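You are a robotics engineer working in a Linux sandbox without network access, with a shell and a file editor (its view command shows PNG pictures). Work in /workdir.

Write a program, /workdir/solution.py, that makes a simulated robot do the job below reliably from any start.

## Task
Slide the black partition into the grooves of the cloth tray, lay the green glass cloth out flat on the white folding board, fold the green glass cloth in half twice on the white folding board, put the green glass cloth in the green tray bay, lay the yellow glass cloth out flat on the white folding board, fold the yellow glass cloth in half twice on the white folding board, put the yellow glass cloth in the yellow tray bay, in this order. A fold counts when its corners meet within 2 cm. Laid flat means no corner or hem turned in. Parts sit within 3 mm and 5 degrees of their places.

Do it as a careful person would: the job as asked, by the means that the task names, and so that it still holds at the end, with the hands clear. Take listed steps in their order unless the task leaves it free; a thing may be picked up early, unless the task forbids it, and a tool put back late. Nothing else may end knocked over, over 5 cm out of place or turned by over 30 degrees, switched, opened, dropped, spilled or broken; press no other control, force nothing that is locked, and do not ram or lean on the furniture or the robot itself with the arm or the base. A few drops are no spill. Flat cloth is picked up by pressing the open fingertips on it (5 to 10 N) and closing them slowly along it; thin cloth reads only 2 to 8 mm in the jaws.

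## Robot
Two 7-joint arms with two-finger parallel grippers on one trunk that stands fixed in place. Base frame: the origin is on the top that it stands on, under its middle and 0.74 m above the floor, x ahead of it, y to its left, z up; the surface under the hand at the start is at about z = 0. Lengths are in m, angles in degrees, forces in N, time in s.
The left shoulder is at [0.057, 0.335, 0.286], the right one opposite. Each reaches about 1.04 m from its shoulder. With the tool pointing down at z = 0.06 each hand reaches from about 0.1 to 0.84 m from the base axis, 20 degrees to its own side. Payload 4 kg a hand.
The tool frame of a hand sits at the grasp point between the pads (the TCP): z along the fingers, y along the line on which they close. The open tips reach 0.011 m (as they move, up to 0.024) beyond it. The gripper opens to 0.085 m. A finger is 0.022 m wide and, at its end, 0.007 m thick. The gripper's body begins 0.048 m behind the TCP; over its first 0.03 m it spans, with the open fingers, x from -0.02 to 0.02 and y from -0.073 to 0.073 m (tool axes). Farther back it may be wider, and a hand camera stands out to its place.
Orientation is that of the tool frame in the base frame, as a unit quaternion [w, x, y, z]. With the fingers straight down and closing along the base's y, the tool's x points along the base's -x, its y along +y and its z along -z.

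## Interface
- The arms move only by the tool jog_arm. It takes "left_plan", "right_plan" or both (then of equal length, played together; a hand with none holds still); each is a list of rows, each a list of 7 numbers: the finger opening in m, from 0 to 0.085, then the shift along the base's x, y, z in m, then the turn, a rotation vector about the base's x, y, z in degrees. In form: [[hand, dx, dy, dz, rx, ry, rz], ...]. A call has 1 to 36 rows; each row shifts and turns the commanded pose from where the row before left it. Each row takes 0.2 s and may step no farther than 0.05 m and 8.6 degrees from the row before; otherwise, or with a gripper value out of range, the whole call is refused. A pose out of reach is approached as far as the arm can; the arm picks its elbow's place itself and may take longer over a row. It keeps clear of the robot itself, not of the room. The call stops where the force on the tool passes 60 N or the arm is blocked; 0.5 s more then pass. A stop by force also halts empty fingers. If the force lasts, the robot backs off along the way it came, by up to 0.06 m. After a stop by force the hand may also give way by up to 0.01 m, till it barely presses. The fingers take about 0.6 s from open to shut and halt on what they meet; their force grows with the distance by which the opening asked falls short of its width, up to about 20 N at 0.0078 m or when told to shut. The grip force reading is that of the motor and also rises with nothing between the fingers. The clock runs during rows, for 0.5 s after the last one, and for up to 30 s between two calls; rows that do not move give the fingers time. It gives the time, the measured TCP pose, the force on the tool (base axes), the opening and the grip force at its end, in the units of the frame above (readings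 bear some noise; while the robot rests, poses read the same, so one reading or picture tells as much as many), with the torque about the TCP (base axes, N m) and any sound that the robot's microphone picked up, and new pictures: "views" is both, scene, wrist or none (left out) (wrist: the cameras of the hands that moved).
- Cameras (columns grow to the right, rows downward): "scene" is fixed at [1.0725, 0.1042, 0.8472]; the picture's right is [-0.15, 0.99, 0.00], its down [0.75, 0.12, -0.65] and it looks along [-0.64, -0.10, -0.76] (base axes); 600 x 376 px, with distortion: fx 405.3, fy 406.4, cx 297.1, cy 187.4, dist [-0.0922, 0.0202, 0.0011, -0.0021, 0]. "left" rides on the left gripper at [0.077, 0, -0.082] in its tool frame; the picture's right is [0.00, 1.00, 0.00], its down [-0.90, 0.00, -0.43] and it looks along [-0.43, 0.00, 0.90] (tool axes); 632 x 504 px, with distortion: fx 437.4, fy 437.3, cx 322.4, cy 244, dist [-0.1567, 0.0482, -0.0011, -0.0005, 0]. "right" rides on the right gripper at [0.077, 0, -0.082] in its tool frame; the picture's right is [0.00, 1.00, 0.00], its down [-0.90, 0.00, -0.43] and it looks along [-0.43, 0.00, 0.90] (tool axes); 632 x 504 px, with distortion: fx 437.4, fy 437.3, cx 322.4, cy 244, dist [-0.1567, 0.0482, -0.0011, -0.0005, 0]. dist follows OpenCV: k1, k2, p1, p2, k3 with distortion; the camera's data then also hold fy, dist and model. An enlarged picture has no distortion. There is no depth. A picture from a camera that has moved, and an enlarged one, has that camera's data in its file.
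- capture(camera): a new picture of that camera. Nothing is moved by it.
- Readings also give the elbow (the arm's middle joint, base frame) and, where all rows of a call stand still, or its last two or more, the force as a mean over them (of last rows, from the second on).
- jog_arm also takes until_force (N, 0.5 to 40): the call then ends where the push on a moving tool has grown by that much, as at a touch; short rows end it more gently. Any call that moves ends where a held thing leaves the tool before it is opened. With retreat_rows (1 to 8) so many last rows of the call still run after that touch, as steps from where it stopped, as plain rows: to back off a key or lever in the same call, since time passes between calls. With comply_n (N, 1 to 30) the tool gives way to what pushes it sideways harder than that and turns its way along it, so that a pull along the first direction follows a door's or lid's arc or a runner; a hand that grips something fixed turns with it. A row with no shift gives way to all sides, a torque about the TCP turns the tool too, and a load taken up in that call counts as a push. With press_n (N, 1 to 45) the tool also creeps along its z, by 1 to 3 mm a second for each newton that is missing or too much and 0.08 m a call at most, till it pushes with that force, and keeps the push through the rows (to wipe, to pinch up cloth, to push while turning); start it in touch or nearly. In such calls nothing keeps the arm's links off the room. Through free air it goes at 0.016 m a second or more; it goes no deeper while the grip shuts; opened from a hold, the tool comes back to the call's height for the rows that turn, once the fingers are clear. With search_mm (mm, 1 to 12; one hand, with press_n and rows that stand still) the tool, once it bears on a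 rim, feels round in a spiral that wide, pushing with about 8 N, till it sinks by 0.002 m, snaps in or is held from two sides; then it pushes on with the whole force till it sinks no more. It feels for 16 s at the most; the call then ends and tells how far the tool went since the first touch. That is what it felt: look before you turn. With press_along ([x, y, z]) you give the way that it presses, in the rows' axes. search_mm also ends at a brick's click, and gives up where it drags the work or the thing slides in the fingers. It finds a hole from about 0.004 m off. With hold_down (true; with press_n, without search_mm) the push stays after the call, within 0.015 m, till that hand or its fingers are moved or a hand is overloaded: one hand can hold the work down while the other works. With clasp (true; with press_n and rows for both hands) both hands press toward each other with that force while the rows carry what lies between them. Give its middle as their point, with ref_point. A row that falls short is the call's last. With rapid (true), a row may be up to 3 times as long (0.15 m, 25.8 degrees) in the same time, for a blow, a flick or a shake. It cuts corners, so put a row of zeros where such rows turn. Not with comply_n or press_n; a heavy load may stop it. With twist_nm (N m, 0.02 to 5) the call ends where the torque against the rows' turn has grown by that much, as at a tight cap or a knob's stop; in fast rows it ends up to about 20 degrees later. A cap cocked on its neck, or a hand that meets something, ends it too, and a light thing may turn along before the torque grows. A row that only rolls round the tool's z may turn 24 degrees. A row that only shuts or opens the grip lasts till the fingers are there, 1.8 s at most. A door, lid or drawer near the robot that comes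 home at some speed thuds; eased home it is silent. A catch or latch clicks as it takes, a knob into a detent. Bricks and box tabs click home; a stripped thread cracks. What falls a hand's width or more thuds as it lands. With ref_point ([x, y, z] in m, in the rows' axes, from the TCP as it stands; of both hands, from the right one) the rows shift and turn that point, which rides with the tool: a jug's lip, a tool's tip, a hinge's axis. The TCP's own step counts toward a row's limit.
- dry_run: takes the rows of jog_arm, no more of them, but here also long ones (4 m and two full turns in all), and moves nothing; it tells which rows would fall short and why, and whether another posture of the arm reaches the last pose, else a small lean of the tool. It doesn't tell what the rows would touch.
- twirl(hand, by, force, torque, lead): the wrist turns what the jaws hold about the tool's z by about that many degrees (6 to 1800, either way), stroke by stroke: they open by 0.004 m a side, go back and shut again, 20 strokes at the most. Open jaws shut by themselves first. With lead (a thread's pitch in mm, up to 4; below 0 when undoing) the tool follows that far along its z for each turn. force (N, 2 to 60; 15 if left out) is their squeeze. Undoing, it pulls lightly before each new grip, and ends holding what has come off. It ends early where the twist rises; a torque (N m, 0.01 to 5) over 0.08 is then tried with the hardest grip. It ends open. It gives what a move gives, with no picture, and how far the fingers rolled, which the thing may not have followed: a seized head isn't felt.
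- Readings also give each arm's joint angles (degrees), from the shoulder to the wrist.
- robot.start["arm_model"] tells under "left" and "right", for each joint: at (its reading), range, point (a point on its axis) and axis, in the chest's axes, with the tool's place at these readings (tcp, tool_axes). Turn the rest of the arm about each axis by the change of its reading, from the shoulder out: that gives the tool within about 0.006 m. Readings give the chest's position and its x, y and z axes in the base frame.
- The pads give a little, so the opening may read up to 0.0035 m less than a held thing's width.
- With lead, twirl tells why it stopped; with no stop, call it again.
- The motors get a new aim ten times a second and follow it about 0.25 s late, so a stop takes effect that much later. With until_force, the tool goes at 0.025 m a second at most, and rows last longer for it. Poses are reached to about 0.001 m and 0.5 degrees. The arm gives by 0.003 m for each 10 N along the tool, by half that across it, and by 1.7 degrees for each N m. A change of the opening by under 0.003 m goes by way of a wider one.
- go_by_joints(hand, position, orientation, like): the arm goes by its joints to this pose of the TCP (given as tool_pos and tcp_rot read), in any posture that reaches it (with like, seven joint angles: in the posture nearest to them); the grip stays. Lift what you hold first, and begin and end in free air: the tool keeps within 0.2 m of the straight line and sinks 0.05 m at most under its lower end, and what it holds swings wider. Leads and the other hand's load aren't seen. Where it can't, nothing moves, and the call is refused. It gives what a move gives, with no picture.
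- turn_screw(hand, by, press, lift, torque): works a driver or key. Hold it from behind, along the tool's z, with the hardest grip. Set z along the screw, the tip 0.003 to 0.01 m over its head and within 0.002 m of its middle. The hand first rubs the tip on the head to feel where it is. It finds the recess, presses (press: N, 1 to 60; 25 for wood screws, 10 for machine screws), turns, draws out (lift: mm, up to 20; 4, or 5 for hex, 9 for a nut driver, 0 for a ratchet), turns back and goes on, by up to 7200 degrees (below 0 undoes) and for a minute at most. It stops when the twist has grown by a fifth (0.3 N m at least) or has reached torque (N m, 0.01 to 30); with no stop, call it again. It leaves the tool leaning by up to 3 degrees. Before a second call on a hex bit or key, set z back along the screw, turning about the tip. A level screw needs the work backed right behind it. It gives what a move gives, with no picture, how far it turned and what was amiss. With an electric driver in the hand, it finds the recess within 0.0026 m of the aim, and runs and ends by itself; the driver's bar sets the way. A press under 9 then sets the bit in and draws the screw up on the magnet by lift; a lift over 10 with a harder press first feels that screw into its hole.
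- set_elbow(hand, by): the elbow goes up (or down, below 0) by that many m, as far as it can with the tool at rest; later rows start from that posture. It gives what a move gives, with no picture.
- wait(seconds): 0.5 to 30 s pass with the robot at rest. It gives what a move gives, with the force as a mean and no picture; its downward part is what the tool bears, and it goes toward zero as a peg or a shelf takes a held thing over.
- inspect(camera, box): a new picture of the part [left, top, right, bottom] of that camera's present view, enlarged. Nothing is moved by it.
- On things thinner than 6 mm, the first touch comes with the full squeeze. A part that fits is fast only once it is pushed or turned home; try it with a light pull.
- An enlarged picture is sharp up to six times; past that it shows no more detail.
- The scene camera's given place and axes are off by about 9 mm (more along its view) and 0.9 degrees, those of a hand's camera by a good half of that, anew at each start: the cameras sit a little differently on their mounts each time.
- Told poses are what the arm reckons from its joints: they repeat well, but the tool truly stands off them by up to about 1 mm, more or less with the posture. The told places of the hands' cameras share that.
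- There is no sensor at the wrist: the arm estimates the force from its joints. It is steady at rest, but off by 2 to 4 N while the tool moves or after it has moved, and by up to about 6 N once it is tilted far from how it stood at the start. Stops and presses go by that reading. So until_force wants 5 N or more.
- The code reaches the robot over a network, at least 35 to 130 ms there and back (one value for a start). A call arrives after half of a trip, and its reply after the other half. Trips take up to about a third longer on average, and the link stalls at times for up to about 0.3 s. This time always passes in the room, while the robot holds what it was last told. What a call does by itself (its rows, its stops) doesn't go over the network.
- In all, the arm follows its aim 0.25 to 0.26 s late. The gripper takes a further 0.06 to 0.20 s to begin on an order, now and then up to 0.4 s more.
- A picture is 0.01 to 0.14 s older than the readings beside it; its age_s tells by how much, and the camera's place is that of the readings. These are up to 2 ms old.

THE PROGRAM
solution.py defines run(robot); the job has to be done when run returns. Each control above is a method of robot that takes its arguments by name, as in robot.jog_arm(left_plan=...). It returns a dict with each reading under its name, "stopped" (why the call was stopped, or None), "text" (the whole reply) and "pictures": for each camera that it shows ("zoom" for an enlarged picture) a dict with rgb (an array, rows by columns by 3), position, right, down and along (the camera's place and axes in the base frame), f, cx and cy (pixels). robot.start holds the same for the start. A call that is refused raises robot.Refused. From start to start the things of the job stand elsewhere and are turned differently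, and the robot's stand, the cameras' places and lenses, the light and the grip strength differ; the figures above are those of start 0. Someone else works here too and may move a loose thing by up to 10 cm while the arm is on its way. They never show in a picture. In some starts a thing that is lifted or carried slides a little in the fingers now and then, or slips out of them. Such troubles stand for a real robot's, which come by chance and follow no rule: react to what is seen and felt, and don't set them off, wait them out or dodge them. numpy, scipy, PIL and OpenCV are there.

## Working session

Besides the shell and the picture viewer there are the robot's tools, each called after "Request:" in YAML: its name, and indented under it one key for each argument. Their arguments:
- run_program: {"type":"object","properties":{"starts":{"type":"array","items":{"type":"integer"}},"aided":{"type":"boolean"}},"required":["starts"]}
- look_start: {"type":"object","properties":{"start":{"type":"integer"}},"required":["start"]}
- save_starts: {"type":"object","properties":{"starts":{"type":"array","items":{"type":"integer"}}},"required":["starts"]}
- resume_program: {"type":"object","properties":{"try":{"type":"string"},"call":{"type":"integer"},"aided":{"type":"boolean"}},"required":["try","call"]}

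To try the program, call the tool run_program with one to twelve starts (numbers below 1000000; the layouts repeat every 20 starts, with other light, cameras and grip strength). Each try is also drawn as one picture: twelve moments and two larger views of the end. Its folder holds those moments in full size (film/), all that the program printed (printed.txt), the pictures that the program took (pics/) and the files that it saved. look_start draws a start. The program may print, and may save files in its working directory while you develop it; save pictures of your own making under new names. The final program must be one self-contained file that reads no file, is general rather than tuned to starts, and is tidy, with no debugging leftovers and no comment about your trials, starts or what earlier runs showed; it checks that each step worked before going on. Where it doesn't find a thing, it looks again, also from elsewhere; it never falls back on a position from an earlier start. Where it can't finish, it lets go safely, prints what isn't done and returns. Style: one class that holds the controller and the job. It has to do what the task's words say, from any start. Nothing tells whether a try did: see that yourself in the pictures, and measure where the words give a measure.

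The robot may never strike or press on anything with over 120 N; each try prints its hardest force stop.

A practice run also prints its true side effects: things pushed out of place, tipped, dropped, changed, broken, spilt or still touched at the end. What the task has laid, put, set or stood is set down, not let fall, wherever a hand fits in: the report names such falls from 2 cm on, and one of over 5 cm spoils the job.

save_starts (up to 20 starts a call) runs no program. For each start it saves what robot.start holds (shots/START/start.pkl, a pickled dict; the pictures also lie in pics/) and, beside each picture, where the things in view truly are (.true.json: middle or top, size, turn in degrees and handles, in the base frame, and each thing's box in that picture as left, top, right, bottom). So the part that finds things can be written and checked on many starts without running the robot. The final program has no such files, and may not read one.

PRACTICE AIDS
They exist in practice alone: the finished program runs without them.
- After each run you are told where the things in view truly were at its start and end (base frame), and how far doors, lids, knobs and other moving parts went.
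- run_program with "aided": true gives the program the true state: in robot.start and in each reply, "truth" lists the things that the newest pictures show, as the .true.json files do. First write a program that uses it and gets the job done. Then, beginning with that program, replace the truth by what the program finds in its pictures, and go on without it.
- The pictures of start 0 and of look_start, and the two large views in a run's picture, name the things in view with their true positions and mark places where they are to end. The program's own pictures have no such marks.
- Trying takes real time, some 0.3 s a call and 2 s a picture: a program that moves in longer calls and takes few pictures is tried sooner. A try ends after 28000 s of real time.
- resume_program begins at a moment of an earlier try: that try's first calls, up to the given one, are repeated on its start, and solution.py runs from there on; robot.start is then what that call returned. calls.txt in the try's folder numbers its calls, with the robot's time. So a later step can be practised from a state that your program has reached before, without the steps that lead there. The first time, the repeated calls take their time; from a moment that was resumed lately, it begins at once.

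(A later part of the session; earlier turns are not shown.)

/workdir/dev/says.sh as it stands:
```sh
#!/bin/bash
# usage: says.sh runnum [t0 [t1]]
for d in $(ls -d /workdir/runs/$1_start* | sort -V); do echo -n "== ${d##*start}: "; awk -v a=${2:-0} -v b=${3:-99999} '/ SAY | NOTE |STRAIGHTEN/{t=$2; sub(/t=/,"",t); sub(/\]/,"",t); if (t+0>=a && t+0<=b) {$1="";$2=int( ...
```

```bash
cd /workdir/dev; ./says.sh 048 | sed -E 's/[0-9]+ P [^;]*;//g; s/[0-9]+ (mis|line|diag|fold1|calib|plate|slid|STRAIGHTEN|NOTE)[^;]*;//g; s/np.float64//g; s/ in \[[^]]*\]//g; s/apex\? [^;]*/apex/g; s/join \[[^]]*\]/join/g; s/NOJOIN \[[^]]*\]/NOJOIN/g; s/ +/ /g; s/\[ /[/g' | cut -c1-2100
```

```text
== 129: 117 partition True [0.47, 0.415, 0.034]; 123 g 0.34/0.36; 134 pinch r8.0; 148 tail d316 m0.99 a86 [135 93]; 148 join; 158 pinch l2.5; 174 apex; 184 g 0.51/0.52; 194 pinch l2.5; 207 tail d314 m0.39 a105 [39 45]; 222 pinch r3.5; 237 tail d334 m0.62 a95 [123 42]; 237 join; 248 pinch l2.5; 264 apex; 264 join; 279 MISS l0.0; 292 g 0.49/0.5; 305 pinch r4.5; 317 tail d91 m0.84 a87 [111 42]; 339 pinch l2.7; 353 tail d253 m0.74 a99 [93 75]; 372 MISS r0.0; 385 g 0.38/0.4; 400 pinch r2.5; 412 join; 428 pinch l5.3; 428 lay -1; 446 g 0.70/0.72; 457 pinch l2.5 r2.0; 457 lay 1; 475 g 0.93/0.95 [265 237 275 277] [2 1 0 3] [1. 0.6 0.5 0.9]; 475 drag 1.0; 489 g 0.98/0.99 [274 264 274 279] [2 0 1 3] [0. 0.9 0.6 0.8]; 507 pinch l2.0 r2.7; 507 lay -1; 525 g 0.95/0.97 [274 251 269 275] [1 1 2 3] [1. 0.8 0.5 0.9]; 525 drag -1; 539 g 1.00/1.0 [275 277 275 280] [2 1 3 4] [0.9 0.9 0.5 0.9]; 552 g 0.99/1.0 [275 278 272 279] [1 1 3 4] [1. 1. 0.5 0.9]; 564 pinch l2.5 r2.5; 580 g 0.50/0.52; 601 pinch l2.5 r4.5; 633 g 0.32/0.34; 636 g 0.32/0.34; 653 pinch r2.5; 667 tail d328 m0.24 a69 [84 48]; 682 low agreement 0.43; 682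 MISS l52.0; 688 g 0.42/0.45; 700 pinch r2.7; 715 tail d313 m0.56 a95 [123 24]; 715 join; 726 pinch l2.5; 741 apex; 741 join; 752 pinch l2.5; 752 lay -1; 775 g 0.62/0.66; 792 pinch l2.0 r2.7; 792 lay -1; 806 CAP;
== 200: 113 partition True [0.52, 0.414, 0.034]; 118 g 0.34/0.36; 133 pinch r3.2; 145 NOJOIN; 145 tail d223 m0.63 a75 [54 120]; 169 pinch l2.4; 180 tail d336 m0.97 a85 [66 111]; 180 join; 191 pinch r2.4; 207 apex; 207 join; 218 pinch r8.4; 218 lay -1; 237 g 0.85/0.87 [277 236 259 265] [1 3 8 16] [0.9 0.9 0.4 0. ]; 252 pinch l2.4 r2.1; 252 lay 1; 268 g 0.98/1.0 [276 270 279 266] [1 3 2 3] [0.9 0.9 0.5 0.9]; 280 g 0.94/0.96 [276 269 276 266] [1 7 2 4] [0.9 0.7 0.7 1. ]; 291 pinch l2.4 r2.4; 305 g 0.49/0.52; 321 pinch l2.4 r3.5; 348 g 0.31/0.33; 350 g 0.31/0.33; 360 pinch r2.4; 370 tail d290 m0.63 a74 [72 126]; 370 join; 385 pinch l2.4; 405 apex; 416 g 0.54/0.54; 432 MISS l0.0 r2.4; 441 g 0.58/0.58; 457 pinch l2.1 r2.4; 457 lay 1; 477 g 0.54/0.55; 488 MISS l0.0 r2.4; 497 g 0.56/0.56; 512 pinch l3.8; 524 tail d263 m0.89 a83 [66 54]; 549 pinch r3.5; 561 tail d306 m0.96 a85 [99 93]; 561 join; 576 pinch l2.4; 593 apex; 605 g 0.40/0.43; 617 pinch r2.4; 627 join; 641 pinch l2.4; 641 lay -1; 660 g 0.77/0.79; 676 pinch l2.4 r2.8; 676 lay -1; 694 g 0.90/0.93 [272 277 262 237] [6 1 1 1] [0.7 0.7 1. 0.6]; 694 drag -1.0; 707 g 0.90/0.91 [269 278 270 242] [6 1 2 4] [0.7 0.7 1. 0.4]; 707 drag 1; 720 g 0.94/0.97 [275 279 280 216] [8 4 1 1] [0.4 0.6 1. 0. ]; 732 pinch l2.4 r2.1; 732 lay -1; 750 g 0.86/0.89 [272 280 289 187] [6 2 2 2] [0.7 0.8 0.9 0. ]; 762 pinch l2.4 r2.4; 762 lay 1; 779 g 0.99/1.0 [276 263 274 264] [4 1 3 3] [0.9 0.8 0.7 1. ]; 779 drag -1; 791 g 1.00/1.0 [272 269 277 270] [4 1 2 4] [1. 0.8 0.9 0.9]; 802 g 0.99/1.0 [276 269 277 270] [3 1 3 4] [0.9 1. 0.9 1. ]; 802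 CAP;
== 201: 98 partition True [0.52, 0.415, 0.034]; 102 g 0.33/0.36; 116 pinch r2.8; 129 join; 144 pinch l2.8; 144 lay -1; 167 g 0.50/0.54; 178 pinch r2.1; 191 join; 205 pinch l2.8; 205 lay -1; 225 g 0.33/0.37; 244 pinch r5.3; 256 tail d329 m0.63 a77 [42 156]; 256 join; 271 pinch l5.3; 291 apex; 291 join; 301 pinch l3.2; 301 lay -1; 323 g 0.47/0.5; 338 pinch l3.8 r6.6; 338 lay 1; 355 g 0.93/0.95 [276 280 273 241] [4 4 2 0] [0.5 0.9 0.7 0.8]; 355 drag -1; 366 g 0.98/1.0 [271 277 275 276] [3 3 3 2] [0.9 1. 0.5 0.8]; 377 pinch l2.4 r2.4; 398 g 0.49/0.52; 412 pinch l3.2 r11.9; 437 g 0.33/0.36; 439 g 0.33/0.36; 449 pinch r2.4; 460 tail d263 m0.39 a83 [45 27]; 479 pinch l3.2; 494 tail d267 m0.84 a95 [78 57]; 513 pinch r3.2; 526 tail d324 m0.43 a75 [87 33]; 526 join; 537 pinch l2.8; 552 apex; 552 join; 563 pinch l2.4; 563 lay -1; 581 g 0.96/0.99 [275 271 257 252] [1 3 1 11] [1. 0.7 0.9 0. ]; 581 drag -1.0; 593 g 0.99/1.0 [275 271 274 264] [0 3 1 3] [1. 0.4 0.9 0.7]; 593 drag 1; 605 g 0.99/1.0 [276 272 271 268] [0 3 1 3] [1. 0.7 0.9 0.7]; 615 pinch l2.4 r2.4; 635 g 0.50/0.52; 654 pinch l3.5 r4.6; 679 g 0.25/0.27; 679 fold2 [145 146] max 17 [[-5, -1, -3], [5, -6, -2], [4, 1, 2], [-6, 7, 2]]; 695 g 0.25/0.27; 695 round [139 149] max 17 [[-1, 4, -3], [-5, -7, -2], [2, -4, 2], [6, 5, 2]]; 705 pinch l3.5; 714 bay max 18 [[6, 1, -2], [-1, -7, -2], [0, 11, 0], [-5, -6, 2]]; 714 on wall False; 717 y 0.27/0.3; 728 pinch r2.4; 740 join; 753 pinch l2.8; 753 lay -1; 774 y 0.92/0.97 [274 272 202 280] [1 1 1 0] [0.6 0.9 0.9 0.1]; 789 MISS l2.4 r0.0; 799 y 0.88/0.93 [257 263 204 272] [2 1 1 0] [1. 0.3 0.9 0.2]; 803 CAP;
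== 202: 101 partition True [0.52, 0.416, 0.034]; 104 g 0.34/0.36; 119 pinch r2.9; 131 tail d269 m1.00 a88 [108 69]; 131 join; 141 pinch l2.9; 157 apex; 157 join; 171 pinch l6.8; 171 lay -1; 188 g 0.51/0.55; 199 pinch l3.2 r2.1; 199 lay 1; 219 g 0.51/0.55; 235 pinch r3.6; 248 tail d282 m0.80 a79 [126 165]; 248 join; 262 pinch l3.6; 278 apex; 278 join; 293 pinch l5.5; 293 lay -1; 308 g 0.37/0.41; 324 pinch r2.9; 335 tail d315 m0.98 a85 [129 117]; 335 join; 351 pinch l3.2; 370 apex; 381 g 0.69/0.69; 396 pinch l2.9 r2.5; 396 lay -1; 414 g 0.99/1.0 [277 265 274 274] [1 2 0 3] [0.6 0.7 0.9 1. ]; 426 g 1.00/1.0 [281 273 278 277] [3 2 2 3] [1. 0.7 0.7 0.9]; 437 pinch l2.5 r2.5; 451 g 0.51/0.53; 470 pinch l4.7 r5.5; 497 g 0.28/0.29; 497 fold2 [152 165] max 24 [[-2, -10, -1], [4, 3, -1], [-6, 14, -1], [2, -9, 1]]; 512 g 0.28/0.29; 512 round [152 161] max 24 [[-9, 1, -1], [4, -5, -1], [15, 4, 0], [-8, -2, 1]]; 528 pinch l3.6; 537 bay max 9 [[4, 1, -2], [-3, -1, -1], [-4, -2, 0], [2, 2, 2]]; 537 on wall False; 540 y 0.29/0.3; 556 pinch r2.5; 569 tail d223 m0.54 a88 [30 81]; 592 pinch l2.9; 604 tail d303 m0.43 a102 [87 30]; 627 pinch r2.5; 641 tail d330 m0.83 a83 [141 48]; 641 join; 651 pinch l2.5; 666 apex; 666 join; 676 pinch l2.1; 676 lay -1; 699 y 0.76/0.81; 714 pinch l2.1 r2.5; 714 lay -1; 735 y 0.98/1.0 [265 271 270 270] [2 0 1 1] [0.8 0.9 0.9 0.8]; 746 pinch l2.5 r2.5; 761 y 0.49/0.51; 776 pinch l3.2 r2.5; 802 y 0.24/0.27; 802 fold2 [138 142] max 25 [[-14, 9, -1], [6, -4, -1], [4, -8, 1], [4, 1, 3]]; 802 CAP;
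== 203: 140 partition False [0.514, 0.359, 0.08]; 230 partition False [0.509, 0.405, 0.081]; 301 partition True [0.484, 0.415, 0.006]; 305 g 0.34/0.36; 320 pinch r2.6; 332 NOJOIN; 332 tail d310 m0.16 a67 [18 48]; 354 pinch l2.3; 365 tail d320 m0.90 a82 [156 63]; 365 join; 376 pinch r2.3; 396 apex; 396 NOJOIN; 404 g 0.76/0.77; 419 pinch l2.6 r2.0; 419 lay -1; 438 g 0.96/0.98 [273 266 257 256] [2 1 0 1] [0.9 0.6 0.8 0.4]; 438 drag -1.0; 450 g 0.99/1.0 [273 277 274 276] [3 1 4 2] [1. 0.5 0.9 1. ]; 462 pinch l2.3 r2.3; 480 g 0.51/0.52; 480 MISS l85.1 r22.4; 482 g 0.51/0.52; 482 MISS l85.1 r22.4; 483 g 0.51/0.52; 483 MISS l85.1 r22.4; 485 g 0.51/0.52; 485 MISS l85.1 r22.4; 487 g 0.51/0.52; 489 g 0.51/0.52; 506 pinch l2.3 r2.0; 506 lay -1; 524 g 0.50/0.52; 535 pinch l2.6; 548 tail d319 m0.63 a89 [102 108]; 548 join; 560 pinch r2.3; 584 apex; 595 g 0.59/0.61; 609 pinch l2.3; 619 tail d288 m0.47 a93 [15 123]; 619 join; 635 pinch r5.0; 650 apex; 659 g 0.45/0.48; 669 pinch l2.6; 680 tail d276 m0.73 a79 [51 48]; 702 pinch r2.6; 715 tail d335 m0.51 a73 [72 48]; 734 pinch l2.6; 748 tail d328 m0.81 a87 [45 81]; 748 NOJOIN; 759 g 0.41/0.45; 769 pinch l2.3; 782 tail d241 m0.77 a84 [147 39]; 800 CAP;
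== 204: 104 partition True [0.52, 0.415, 0.034]; 109 g 0.34/0.35; 125 pinch r2.9; 137 join; 153 pinch l2.9; 153 lay -1; 179 g 0.47/0.51; 195 pinch l2.0 r2.0; 195 lay 1; 213 g 0.98/1.0 [264 272 278 263] [2 1 3 3] [0.2 1. 0.8 1. ]; 213 drag 1.0; 226 g 0.99/1.0 [271 273 277 276] [4 1 2 3] [0.5 1. 0.8 1. ]; 241 pinch l2.3 r2.3; 253 g 0.79/0.8; 269 pinch l3.2 r2.9; 269 lay 1; 287 g 0.98/1.0 [271 264 280 273] [4 1 4 4] [0.8 0.8 0.7 1. ]; 298 pinch l2.3 r2.3; 315 g 0.49/0.51; 336 pinch l2.3 r4.0; 364 g 0.31/0.34; 366 g 0.30/0.34; 382 pinch r3.6; 393 join; 408 pinch l2.3; 408 lay -1; 429 g 0.51/0.55; 440 pinch l2.3; 452 join; 467 pinch r2.9; 467 lay -1; 489 g 0.95/0.97 [276 276 260 276] [3 5 2 0] [1. 0.4 0.7 0.3]; 489 drag -1.0; 501 g 0.97/1.0 [276 272 271 277] [4 2 2 1] [1. 0.8 0.6 0.3]; 514 g 0.99/1.0 [278 274 277 278] [5 2 3 1] [1. 0.8 0.8 0.4]; 526 pinch l2.3 r2.3; 546 g 0.49/0.52; short by 0.011 m and 2.0 degrees)']; 567 pinch l5.6 r3.2; 589 g 0.26/0.28; 589 fold2 [143 148] max 16 [[-2, -8, -3], [4, 0, -2], [-9, 6, 1], [6, 1, 2]]; 606 g 0.26/0.29; 606 round [144 146] max 16 [[-7, 2, -3], [0, -4, -2], [5, 9, 1], [1, -6, 3]]; 618 pinch l2.0; 626 g 0.26/0.27; 626 round [146 152] max 26 [[-6, 3, -2], [10, 12, -1], [-1, -5, -1], [-1, -11, 4]]; 638 pinch l2.0; 647 g 0.28/0.31; 647 round [151 166] max 49 [[-6, -11, -2], [-5, 6, -2], [16, 24, -1], [-6, -18, 4]]; 663 pinch l2.9; 671 g 0.28/0.3; 671 round [151 166] max 51 [[-5, -12, -1], [-5, 5, -1], [15, 27, 0], [-5, -20, 3]]; 683 pinch l2.0; 691 g 0.29/0.3; 691 round [151 172] max 62 [[20, 33, -1], [-5, 2, -1], [-7, -14, -1], [-8, -22, 4]]; 703 pinch l2.0; 711 g 0.28/0.31; 714 g 0.28/0.31; 724 pinch r1.6; 735 join; 749 pinch l3.2; 749 lay -1; 770 g 0.31/0.35; 786 pinch l2.0; 798 tail d314 m0.05 a67 [18 141]; 802 CAP;
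== 205: 102 partition True [0.42, 0.465, 0.034]; 108 g 0.34/0.36; 123 pinch r2.9; 135 tail d303 m1.00 a88 [87 99]; 156 pinch l3.6; 168 tail d348 m0.05 a65 [48 99]; 188 pinch r1.9; 201 tail d280 m0.54 a97 [60 27]; 212 g 0.43/0.45; 223 MISS r1.2; 232 g 0.41/0.43; 247 pinch r3.2; 261 tail d301 m0.16 a74 [180 51]; 280 pinch l7.9; 294 join; 304 pinch r2.4; 304 lay -1; 324 g 0.97/0.99 [277 277 268 269] [1 5 4 0] [1. 0.2 0.9 0.9]; 324 drag -1.0; 337 g 0.97/1.0 [277 274 270 275] [2 4 4 2] [1. 0.6 1. 0.9]; 348 pinch l2.4 r2.4; 362 g 0.85/0.87 [276 240 264 234] [2 3 3 1] [1. 0.8 1. 1. ]; 378 pinch l2.9 r1.9; 378 lay -1; 398 g 1.00/1.0 [276 276 276 270] [1 4 1 1] [1. 0.5 0.9 1. ]; 410 pinch l2.4 r2.4; 425 g 0.50/0.53; 438 pinch l4.8 r4.8; short by 0.009 m and 11.0 degrees)']; short by 0.006 m and 7.0 degrees)']; 481 g 0.25/0.27; 481 fold2 [143 148] max 13 [[-5, 5, -2], [3, 0, 0], [3, -5, 1], [-1, -1, 2]]; 496 g 0.25/0.27; 496 round [141 148] max 14 [[5, 6, -2], [-1, -3, 0], [-5, -4, 1], [-1, 1, 2]]; 508 pinch l3.2; 517 bay max 26 [[8, 6, -1], [-11, -11, -1], [4, -8, 0], [-1, 13, 2]]; 517 on wall False; 520 y 0.28/0.3; 532 pinch l2.4; 543 tail d213 m0.30 a102 [15 15]; 563 pinch r1.6; 574 tail d363 m0.50 a71 [105 72]; 574 join; 584 pinch l2.4; 599 y 0.38/0.42; 611 pinch r2.9; 622 tail d328 m0.08 a68 [21 165]; 646 pinch l2.4; 657 tail d306 m0.63 a88 [24 105]; 657 join; 668 pinch r3.2; 684 apex; 684 join; 699 pinch r2.9; 699 lay -1; 716 y 0.55/0.59; 731 MISS l4.3 r0.0; 740 y 0.59/0.62; 752 pinch l4.0 r1.9; 752 lay -1; 771 y 0.64/0.67; 783 MISS l3.2 r0.0; 793 y 0.65/0.69; 801 CAP;
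== 206: 105 partition True [0.47, 0.463, 0.034]; 109 g 0.33/0.36; 119 pinch r2.4; 132 tail d286 m0.99 a86 [93 78]; 148 pinch l2.4; 162 tail d341 m0.66 a86 [111 27]; 162 NOJOIN; 177 pinch l2.4; 189 tail d320 m0.78 a78 [153 114]; 189 NOJOIN; 189 join; 200 pinch r2.4; 217 apex; 217 join; 227 pinch r12.0; 227 lay -1; 244 g 0.47/0.51; 255 MISS l2.4 r1.3; 265 g 0.51/0.55; 277 MISS l2.4 r1.3; 286 g 0.56/0.59; 298 MISS l0.0 r9.7; 307 g 0.60/0.64; 322 MISS l0.0 r3.2; 331 g 0.66/0.69; 347 MISS l2.4 r0.0; short by 0.006 m and 0.0 degrees)']; short by 0.021 m and 0.0 degrees)']; 358 g 0.68/0.73; 374 pinch l2.8 r4.1; 374 lay -1; 393 g 0.74/0.78; 406 pinch l2.4 r2.0; 406 lay 1; 423 g 0.95/0.95 [270 276 269 265] [5 1 1 15] [1. 0.7 1. 0. ]; 434 pinch l2.0 r2.0; 434 lay 1; 452 g 0.97/0.98 [269 264 265 275] [4 1 1 10] [0.8 0.7 1. 0. ]; 452 drag -1; 465 g 1.00/1.0 [271 277 277 281] [3 1 1 16] [0.7 0.9 1. 0. ]; 476 MISS l2.4 r0.0; 486 g 1.00/1.0 [269 277 277 280] [5 0 1 16] [1. 0.8 1. 0. ]; 501 MISS l2.8 r1.3; 511 g 0.99/1.0 [264 262 271 280] [4 5 1 13] [0.9 0.8 1. 0. ]; 523 pinch l2.4 r2.0; 523 lay 1; 542 g 0.98/1.0 [259 262 271 277] [6 5 2 11] [1. 0. 1. 0.]; 562 MISS r1.3; 572 g 0.98/1.0 [261 258 272 279] [3 4 1 13] [0.8 0. 1. 0. ]; 582 MISS r1.3; 592 g 0.98/0.99 [263 256 272 279] [3 3 1 14] [0.6 0. 1. 0. ]; 602 pinch r2.4; 615 tail d316 m0.99 a86 [105 81]; 615 join; 626 pinch l2.8; 646 apex; 646 join; 655 pinch l3.2; 655 lay -1; 675 g 0.69/0.73; 686 pinch l2.0 r2.4; 686 lay 1; 704 g 0.93/0.94 [275 215 284 273] [2 6 3 6] [0.8 0.4 0.3 0.8]; 719 pinch l2.0 r2.4; 719 lay -1; 738 g 0.74/0.76; 751 MISS l0.0 r2.4; 761 g 0.84/0.86 [261 270 266 216] [6 12 3 1] [1. 0. 1. 0.4]; 773 MISS l1.5 r2.0; 783 g 0.93/0.94 [268 272 263 248] [7 11 2 2] [0.8 0. 1. 1. ]; 795 MISS l0.0 r2.0; 804 g 0.89/0.9 [265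 270 267 234] [6 12 3 1] [0.7 0. 0.9 0.5]; 804 CAP;
== 207: 161 partition True [0.521, 0.412, 0.034]; 167 g 0.34/0.36; 177 pinch r2.3; 189 join; 203 pinch l2.0; 203 lay -1; 223 g 0.76/0.78; 238 pinch l2.3 r2.3; 238 lay 1; 255 g 1.00/1.0 [276 277 272 274] [2 1 7 1] [0.9 1. 0.5 0.9]; 266 g 0.99/1.0 [277 278 278 277] [2 1 5 5] [0.8 1. 0.5 1. ]; 276 pinch l2.3 r2.3; 286 g 0.79/0.82; 298 pinch l2.3 r2.3; 298 lay 1; 315 g 0.99/1.0 [263 277 278 265] [3 1 4 3] [0.6 1. 0.5 1. ]; 315 drag 1.0; 327 g 1.00/1.0 [271 278 278 276] [0 0 5 3] [0.9 1. 0.6 1. ]; 337 pinch l2.3 r2.3; 347 g 0.79/0.82; 359 pinch l2.9 r2.3; 359 lay 1; 376 g 0.98/1.0 [271 259 279 277] [1 0 6 4] [1. 1. 0.5 1. ]; 376 drag 1.0; 389 g 1.00/1.0 [273 273 279 277] [1 0 5 3] [1. 1. 0.7 0.9]; 399 g 0.98/0.99 [271 273 277 275] [1 1 5 4] [1. 1. 0.7 1. ]; 416 pinch l2.3 r2.3; 434 g 0.50/0.52; 454 pinch l2.3 r3.6; 479 g 0.30/0.32; 481 g 0.30/0.32; 492 pinch r2.9; 504 tail d253 m0.89 a88 [48 84]; 528 pinch l2.9; 539 join; 553 pinch r6.8; 553 lay -1; 574 g 0.40/0.43; 587 pinch r12.7; 602 join; 616 pinch l2.3; 616 lay -1; 639 g 0.63/0.65; 654 pinch l4.0 r2.0; 654 lay 1; 670 g 0.89/0.91 [210 260 281 265] [0 2 3 3] [0.5 0.6 1. 1. ]; 686 pinch l2.3 r2.0; 686 lay -1; 704 g 1.00/1.0 [273 277 275 265] [2 2 1 2] [0.7 0.6 0.9 0.8]; 715 pinch l2.3 r2.3; 731 g 0.50/0.52; 747 pinch l3.2 r8.5; 773 g 0.25/0.27; 773 fold2 [141 149] max 19 [[7, -1, -2], [-6, 10, 0], [0, -8, 0], [1, -2, 2]]; 788 g 0.25/0.26; 788 round [141 144] max 20 [[0, -7, -2], [10, 7, -1], [-8, -1, 0], [-1, -1, 4]]; 800 pinch l3.6; 807 CAP;
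== 208: 95 partition True [0.52, 0.415, 0.034]; 101 g 0.33/0.36; 112 pinch r2.3; 124 tail d316 m0.98 a85 [114 135]; 124 join; 135 MISS l0.0; 146 g 0.45/0.48; 158 pinch r2.3; 170 tail d320 m0.85 a80 [162 78]; 170 join; 180 pinch l2.3; 196 apex; 196 join; 205 MISS l0.0; 214 g 0.50/0.49; 229 MISS l3.9 r0.7; 238 g 0.50/0.5; 253 MISS l0.0 r2.3; 262 g 0.48/0.49; 277 MISS l1.2 r3.7; 288 g 0.47/0.48; 304 pinch r3.7; 316 tail d268 m0.74 a89 [33 63]; 337 pinch l3.2; 351 tail d339 m0.79 a78 [165 96]; 351 join; 367 pinch r2.3; 386 apex; 386 join; 402 pinch r2.3; 402 lay -1; 419 g 0.97/0.99 [271 265 280 275] [0 3 7 2] [1. 0.9 0.8 0.9]; 430 pinch l2.3 r2.3; 445 g 0.50/0.51; short by 0.011 m and 7.0 degrees)', 'right hand out of reach, approached as far as the arm can: row 1; 467 pinch l2.3 r3.9; 493 g 0.30/0.31; 495 g 0.29/0.31; 511 pinch r3.7; 522 tail d151 m0.35 a85 [54 30]; 541 pinch l2.3; 554 tail d257 m0.54 a90 [114 30]; 572 pinch r3.2; 583 tail d353 m0.73 a77 [162 168]; 583 join; 594 pinch l2.3; 614 apex; 614 join; 623 pinch l2.3; 623 lay -1; 641 g 0.94/0.96 [273 272 242 261] [3 0 4 5] [0.7 0.7 0.7 0.4]; 641 drag -1.0; 653 g 0.97/0.98 [271 274 251 271] [3 0 1 6] [0.7 0.6 1. 0.5]; 653 drag 1; 665 g 0.98/1.0 [275 278 253 272] [3 1 1 5] [0.7 0.6 0.9 0.3]; 665 drag -1; 677 g 0.98/1.0 [272 279 253 272] [3 1 2 6] [0.8 0.7 1. 0.5]; 693 pinch l2.1 r2.3; 693 lay -1; 713 g 1.00/1.0 [273 280 274 272] [3 1 0 2] [0.7 0.6 1. 1. ]; 724 g 0.99/1.0 [277 282 274 275] [3 2 1 4] [0.7 0.8 1. 1. ]; 736 pinch l2.3 r2.3; 751 g 0.51/0.52; short by 0.006 m and 4.0 degrees)', 'right hand out of reach, approached as far as the arm can: row 1; 772 pinch l6.9 r3.7; 798 g 0.26/0.28; 798 fold2 [144 149] max 23 [[-7, 2, -1], [3, -1, -1], [4, -11, 0], [0, 11, 3]]; 803 CAP;
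== 211: 102 partition True [0.52, 0.465, 0.034]; 105 g 0.33/0.36; 121 pinch r2.4; 133 tail d316 m0.97 a85 [153 126]; 133 join; 144 pinch l2.4; 164 apex; 164 join; 174 pinch l2.0; 174 lay -1; 192 g 0.99/1.0 [273 274 280 265] [1 1 2 2] [0.8 1. 0.9 1. ]; 204 pinch l2.4 r2.4; 221 g 0.50/0.53; 235 pinch l4.8 r8.0; 263 g 0.25/0.28; 263 fold2 [144 147] max 15 [[-4, -2, -1], [1, 8, 1], [7, 1, 1], [-4, -7, 1]]; 279 g 0.26/0.28; 279 round [146 147] max 13 [[-1, 4, -1], [6, 1, 1], [2, -7, 1], [-6, 3, 1]]; 295 pinch l4.0; 305 bay max 57 [[27, 25, 0], [-1, -6, 0], [-9, -8, 0], [-17, -11, 2]]; 305 on wall False; 308 y 0.28/0.3; 319 pinch r2.8; 330 join; 344 pinch l2.4; 344 lay -1; 364 y 0.56/0.59; 376 pinch l2.0 r4.4; 376 lay -1; 395 y 0.53/0.55; 412 pinch l2.0 r2.4; 412 lay 1; 430 y 0.64/0.69; 441 pinch l2.0 r2.8; 441 lay 1; 459 y 0.70/0.75; 470 pinch l2.0 r2.4; 470 lay -1; 492 y 0.97/1.0 [268 268 271 270] [4 2 2 14] [0.4 0.7 0.9 0. ]; 503 MISS l2.4 r1.2; 513 y 0.97/1.0 [275 268 268 273] [3 1 2 12] [0.6 0.7 0.9 0. ]; 528 MISS l2.8 r1.2; 539 y 0.96/1.0 [272 272 269 269] [3 1 2 11] [0.8 0.6 0.9 0. ]; 539 drag -1; 551 y 0.97/1.0 [268 276 275 277] [2 1 2 5] [0.8 0.6 1. 0.7]; 563 y 0.96/1.0 [270 274 273 275] [3 1 1 6] [0.9 0.7 1. 0.8]; 575 pinch l2.4 r2.4; 591 y 0.49/0.52; short by 0.037 m and 5.0 degrees)']; 606 pinch l4.4 r3.6; 634 y 0.25/0.29; 644 fold2 [142 150] max 23 [[-4, 7, -7], [2, 8, -5], [1, -12, 5], [0, -4, 6]]; 660 y 0.26/0.28; 660 round [147 148] max 23 [[7, 4, -7], [8, -2, -5], [-12, -2, 5], [-4, 0, 8]]; 676 pinch l3.6; 686 bay max 29 [[5, -5, -7], [5, -14, -4], [2, 13, 4], [-11, 7, 7]]; 686 on wall False; 689 END;
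== 216: 114 partition True [0.42, 0.466, 0.034]; 121 g 0.34/0.36; 135 pinch r3.2; 149 tail d282 m0.98 a85 [102 99]; 149 join; 159 pinch l1.8; 174 apex; 174 join; 183 MISS l0.7; 192 g 0.74/0.8; 207 pinch l2.8; 220 tail d292 m0.74 a88 [60 33]; 242 pinch r3.5; 257 tail d297 m0.63 a95 [126 33]; 257 join; 268 pinch l2.4; 289 apex; 289 join; 299 MISS l0.0; 312 g 0.59/0.58; 327 MISS l1.0 r2.4; 336 g 0.63/0.63; 350 MISS l3.5 r0.0; 362 g 0.64/0.66; 378 MISS l0.0 r2.1; 386 g 0.64/0.66; 398 MISS l0.0 r2.1; 409 g 0.66/0.67; 422 pinch l2.8; 436 tail d312 m0.84 a80 [117 63]; 436 join; 451 pinch r3.2; 469 apex; 481 g 0.45/0.48; 506 pinch r3.8; 518 tail d241 m0.99 a90 [129 69]; 538 pinch l3.2; 553 tail d293 m0.14 a78 [21 93]; 569 pinch l2.4; 582 tail d312 m1.00 a88 [99 84]; 582 join; 593 pinch r2.4; 610 apex; 610 join; 620 pinch r2.4; 620 lay -1; 640 g 0.64/0.67; 650 MISS l2.4 r1.0; 659 g 0.65/0.68; 675 pinch l2.4 r2.4; 675 lay 1; 696 g 0.97/1.0 [260 270 273 248] [5 0 2 2] [0. 1. 1. 0.6]; 696 drag 1.0; 708 g 0.98/1.0 [266 264 276 273] [2 1 2 3] [0.9 0.8 1. 0.6]; 708 drag -1; 721 g 0.99/1.0 [266 272 277 270] [1 0 2 3] [0.9 0.9 1. 0.6]; 732 g 0.95/0.97 [274 270 270 267] [2 1 5 3] [0.9 0.9 1. 0.6]; 744 pinch l2.4 r2.4; 761 g 0.50/0.52; 779 pinch l5.9 r3.5; short by 0.008 m and 11.0 degrees)']; 802 CAP;
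```

```bash
cd /workdir/dev; wc -l p*.py hooks.py; cat p0_head.py p1_motion.py
```

```text
  110 p0_head.py
  134 p1_motion.py
  284 p2_see.py
  196 p3_part.py
  161 p4_clothsee.py
  126 p5_clothmove.py
  195 p6_flat.py
  170 p7_fold.py
   45 p8_job.py
   18 pick.py
   12 pics_at.py
   30 pinches.py
   11 pl.py
  125 hooks.py
 1617 total
"""Fits the partition into the cloth tray, then lays out, folds and stores two glass cloths."""
import contextlib
import itertools
from types import SimpleNamespace

import cv2
import numpy as np
from scipy.ndimage import gaussian_filter1d, minimum_filter1d
from scipy.optimize import least_squares
from scipy.spatial.transform import Rotation

HANDS = ("left", "right")
SIDE = {"left": 1, "right": -1}
OTHER = {"left": "right", "right": "left"}
UP = np.array([0.0, 0.0, 1.0])
FINGERS_DOWN = Rotation.from_quat([0, 1, 0, 0])

OPEN = 0.085                                  # widest opening of the jaws
CAMERA = np.array([0.077, 0.0, -0.082])       # a hand's camera in its tool frame
WRIST = 0.3095                                # from the wrist's centre to the TCP
REACH = (0.3, 0.705)                          # nearest and farthest that the wrist is sent from its shoulder
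YAW_RANGE = (-5.0, 275.0)                     # turns that suit the left wrist; mirrored for the right
REST_JOINTS = np.array([-45, 15, -45, 112, 12, 60, 80])
GIVE = 0.0003                                 # m for each N along the tool

BOARD = (0.346, 0.356, 0.005)                 # size along its x and y, height of its top
TRAY = (0.38, 0.2, 0.036)
TRAY_FLOOR, TRAY_WALL = 0.004, 0.004
BAY_OFFSET = 0.094                            # from the grooves to the middle of a bay
LABEL = (0.16, 0.17)                          # the coloured floor of a bay
PARTITION = (0.003, 0.19, 0.06)
STAND = (0.03, 0.04)
CLOTH = 0.274                                 # side of a cloth
BITE = 0.052                                  # opening from which cloth is pinched up
PATIENCE = 2000                               # s of the robot's clock after which no cloth is laid out anew
TABLE = (0.05, 0.85, -0.6, 0.75)              # where things are looked for: x from, to, y from, to


class ClothJob:
    """The two-arm controller, its picture processing and the job."""

    def __init__(self, robot):
        self.robot = robot
        self.now = robot.start
        self.grip = {h: float(np.clip(self.now[h + "_opening"], 0, OPEN)) for h in HANDS}
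        self.pressed = {h: 0.0 for h in HANDS}
        self.load = {h: None for h in HANDS}
        self.mount = {camera: np.zeros(6) for camera in (*HANDS, "scene")}
        self.shoulder = {h: np.add(self.now["chest position"], robot.start["arm_model"][h]["point"][1]) for h in HANDS}
        self.board = self.tray = self.stand = self.edge = None
        self.overseen = False

    # ---------------------------------------------------------------- geometry

    @staticmethod
    def unit(v):
        return np.asarray(v, float) / max(np.linalg.norm(v), 1e-9)

    @staticmethod
    def way(degrees):
        """Level unit vector with this heading."""
        return np.array([np.cos(np.radians(degrees)), np.sin(np.radians(degrees))])

    @staticmethod
    def heading(v):
        return float(np.degrees(np.arctan2(v[1], v[0])))

    @staticmethod
    def wrap(degrees, period=360.0):
        return (degrees + period / 2) % period - period / 2

    @classmethod
    def at(cls, frame, x, y, z=None):
        """Base position of a point given in a level frame (x, y, heading)."""
        xy = np.array(frame[:2]) + x * cls.way(frame[2]) + y * cls.way(frame[2] + 90)
        return xy if z is None else np.append(xy, z)

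    @classmethod
    def rectangle(cls, frame, size, z=None):
        """The corners, counterclockwise, of a level rectangle round a frame."""
        return np.array([cls.at(frame, sx * size[0] / 2, sy * size[1] / 2, z) for sx, sy in ((1, -1), (1, 1), (-1, 1), (-1, -1))])

    @classmethod
    def within(cls, frame, points):
        """Level base positions expressed in a frame (x, y, heading)."""
        d = np.asarray(points)[..., :2] - frame[:2]
        return np.stack([d @ cls.way(frame[2]), d @ cls.way(frame[2] + 90)], -1)

    @staticmethod
    def pose(position, yaw, lean=(0.0, 0.0)):
        """A tool pose: position, turn about the vertical, and the degrees by which the fingers lean to x and y."""
        return np.array([*position, yaw, *lean], float)

    @staticmethod
    def attitude(pose):
        lean = Rotation.from_rotvec([pose[5], -pose[4], 0], degrees=True)
        return lean * Rotation.from_euler("z", pose[3], degrees=True) * FINGERS_DOWN

    @classmethod
    def as_pose(cls, position, attitude, rough_yaw):
        along = attitude.apply(UP)
        lean = cls.unit(along[:2]) * np.degrees(np.arctan2(np.hypot(*along[:2]), -along[2]))
        upright = Rotation.from_rotvec([lean[1], -lean[0], 0], degrees=True).inv() * attitude
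        return cls.pose(position, rough_yaw + cls.wrap(cls.heading(upright.apply([-1, 0, 0])) - rough_yaw), lean)

    @staticmethod
    def tip_length(opening):
        """How far the fingertips reach beyond the TCP."""
        return 0.0248 - 1.9 * opening ** 2

    # ---------------------------------------------------------------- moving

    def where(self, hand):
        """The measured pose, its yaw unwound by the readings of the wrist's two rolling joints."""
        (w, x, y, z), joints = self.now[hand + "_tcp_rot"], self.now[hand + "_joint angles"]
        rough = SIDE[hand] * (160 - joints[4] - joints[6])
        return self.as_pose(self.now[hand + "_tool_pos"], Rotation.from_quat([x, y, z, w]), rough)

    def force(self, hand):
        return np.array(self.now[hand + "_ft_force"], float)

    def holds(self, hand):
        return self.grip[hand] == 0 and self.now[hand + "_opening"] > 0.0014

    def is_at(self, hand, pose):
        now = self.where(hand)
        return np.linalg.norm(now[:3] - pose[:3]) < 0.008 and (self.attitude(now) * self.attitude(pose).inv()).magnitude() < 0.08

    def yaws(self, hand, yaw, period=180.0):
        """The yaws that this wrist can take and that equal this one but for whole periods."""
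        options = self.wrap(yaw, period) + period * np.arange(-3, 4)
        return [y for y in options if YAW_RANGE[0] <= SIDE[hand] * y <= YAW_RANGE[1]]

    def stretch(self, hand, pose):
        """Distance from the shoulder to the wrist at this pose."""
        return np.linalg.norm(pose[:3] - WRIST * self.attitude(pose).apply(UP) - self.shoulder[hand])

    def in_reach(self, hand, pose, way=None):
        """This pose, leaned (in line with the shoulder, or along a given line) as far as the reach demands."""
        outward = self.unit(pose[:2] - self.shoulder[hand][:2])
        way = outward if way is None else way * np.sign(way @ outward + 1e-9)
        pose = pose.copy()
        while self.stretch(hand, pose) > REACH[1] and np.hypot(*pose[4:]) < 50:
            pose[4:] += way
        while self.stretch(hand, pose) < REACH[0] and pose[4:] @ way > -30:
            pose[4:] -= way
        return pose

    def tips(self, hand):
        """Where the fingertips are."""
        pose = self.where(hand)
        return pose[:3] + self.tip_length(self.grip[hand]) * self.attitude(pose).apply(UP)

    def by_tips(self, hand, tips, yaw, lean=(0.0, 0.0), way=None):
        """The pose, in reach, that brings the lowest edge of the fingertips to this place."""
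        length = self.tip_length(self.grip[hand])
        pose = self.in_reach(hand, self.pose(tips + length * UP, yaw, lean), way)
        across, _, along = self.attitude(pose).as_matrix().T
        pose[:3] = tips - length * along + 0.01 * abs(across[2]) * UP
        return pose

    def jog(self, plans, **options):
        """Plays rows of any number; tells whether all of them ran."""
        for first in range(0, len(next(iter(plans.values()))), 36):
            rows = {h + "_plan": np.array(plan[first:first + 36], float).tolist() for h, plan in plans.items()}
            self.now = self.robot.jog_arm(**rows, **options)
            if self.now["stopped"]:
                return False
        return True

    def move(self, routes, step=0.045, turn=8.0, rest=0, **options):
        """Takes one or both hands through their lists of poses, in step with each other; tells whether they got there."""
        last = {h: self.where(h) for h in routes}
        for h in routes:
            last[h][:3] += GIVE * self.pressed[h] * self.attitude(last[h]).apply(UP)
            self.pressed[h] = 0.0
        plans = {h: [] for h in routes}
        for goals in zip(*routes.values()):
            legs = {h: goal - last[h] for h, goal in zip(routes, goals)}
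            count = max(max(np.linalg.norm(d[:3]) / step, (abs(d[3]) + np.hypot(*d[4:])) / turn) for d in legs.values())
            count = max(1, int(np.ceil(count)))
            for h, leg in legs.items():
                for _ in range(count):
                    goal = last[h] + leg / count
                    roll = (self.attitude(goal) * self.attitude(last[h]).inv()).as_rotvec(degrees=True)
                    plans[h].append([self.grip[h], *leg[:3] / count, *roll])
                    last[h] = goal
        for h in routes:
            plans[h] += [[self.grip[h]] + [0] * 6] * rest
        return self.jog(plans, **options) and all(self.is_at(h, route[-1]) for h, route in routes.items())

    def travel(self, goals, height=0.16, rest=1):
        """Brings empty hands to these poses, clear of all that is on the table; an idle hand goes aside meanwhile."""
        idle = [h for h in HANDS if h not in goals and not self.load[h]]
        aside = {h: self.rest_pose(h) for h in idle if not self.is_at(h, self.rest_pose(h))}
        arrived = self.cross_over({**aside, **goals}, height, rest)
        strayed = [h for h, goal in goals.items() if not (arrived or self.is_at(h, goal))]
        for h in idle + strayed:
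            self.straighten(h)
        return not strayed or self.cross_over(goals, height, rest)

    def cross_over(self, goals, height, rest):
        """Takes the hands up to this height, across, and down to their goals."""
        routes = {}
        for h, goal in goals.items():
            rise, over = self.where(h), goal.copy()
            rise[2], over[2] = max(rise[2], height), max(over[2], height)
            routes[h] = [self.in_reach(h, rise), self.in_reach(h, over), goal]
        for k in (2, 0):
            if all(np.allclose(r[k], r[1] if k else self.where(h), atol=1e-3) for h, r in routes.items()):
                routes = {h: r[:k] + r[k + 1:] for h, r in routes.items()}
        return (not routes or self.move(routes, step=0.07, turn=15.0, rest=rest, rapid=True)
                or self.move({h: [goal] for h, goal in goals.items()}, rest=rest))

    def park(self):
        self.travel({}, rest=0)

    def rest_pose(self, hand):
        return self.pose((0.36, SIDE[hand] * 0.42, 0.26), SIDE[hand] * 90)

    def straighten(self, hand):
        """Puts an empty arm right, at rest, if its elbow has sunk or swung inward, or if its joints have wound up."""
        pose, elbow = self.rest_pose(hand), self.now[hand + "_elbow"]
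        if SIDE[hand] * elbow[1] < 0.27 or elbow[2] < 0.65:
            self.now = self.robot.set_elbow(hand=hand, by=0.2)
        if self.is_at(hand, pose) and np.all(np.abs(self.now[hand + "_joint angles"] - REST_JOINTS) < (75, 60, 75, 60, 75, 55, 90)):
            return
        x, y, z, w = self.attitude(pose).as_quat()
        with contextlib.suppress(self.robot.Refused):
            self.now = self.robot.go_by_joints(hand=hand, position=pose[:3].tolist(), orientation=[w, x, y, z], like=REST_JOINTS.tolist())

    def set_grip(self, hands, opening, rows=2):
        for h in hands:
            self.grip[h] = opening
        self.jog({h: [[opening] + [0] * 6] * rows for h in hands})

    def lift(self, hands, by, step=0.025, **options):
        return self.move({h: [self.where(h) + [0, 0, by, 0, 0, 0]] for h in hands}, step=step, **options)

    def let_go(self, hands, opening):
        self.set_grip(hands, opening)
        self.load.update({h: None for h in hands})
        self.lift(hands, 0.07)
```

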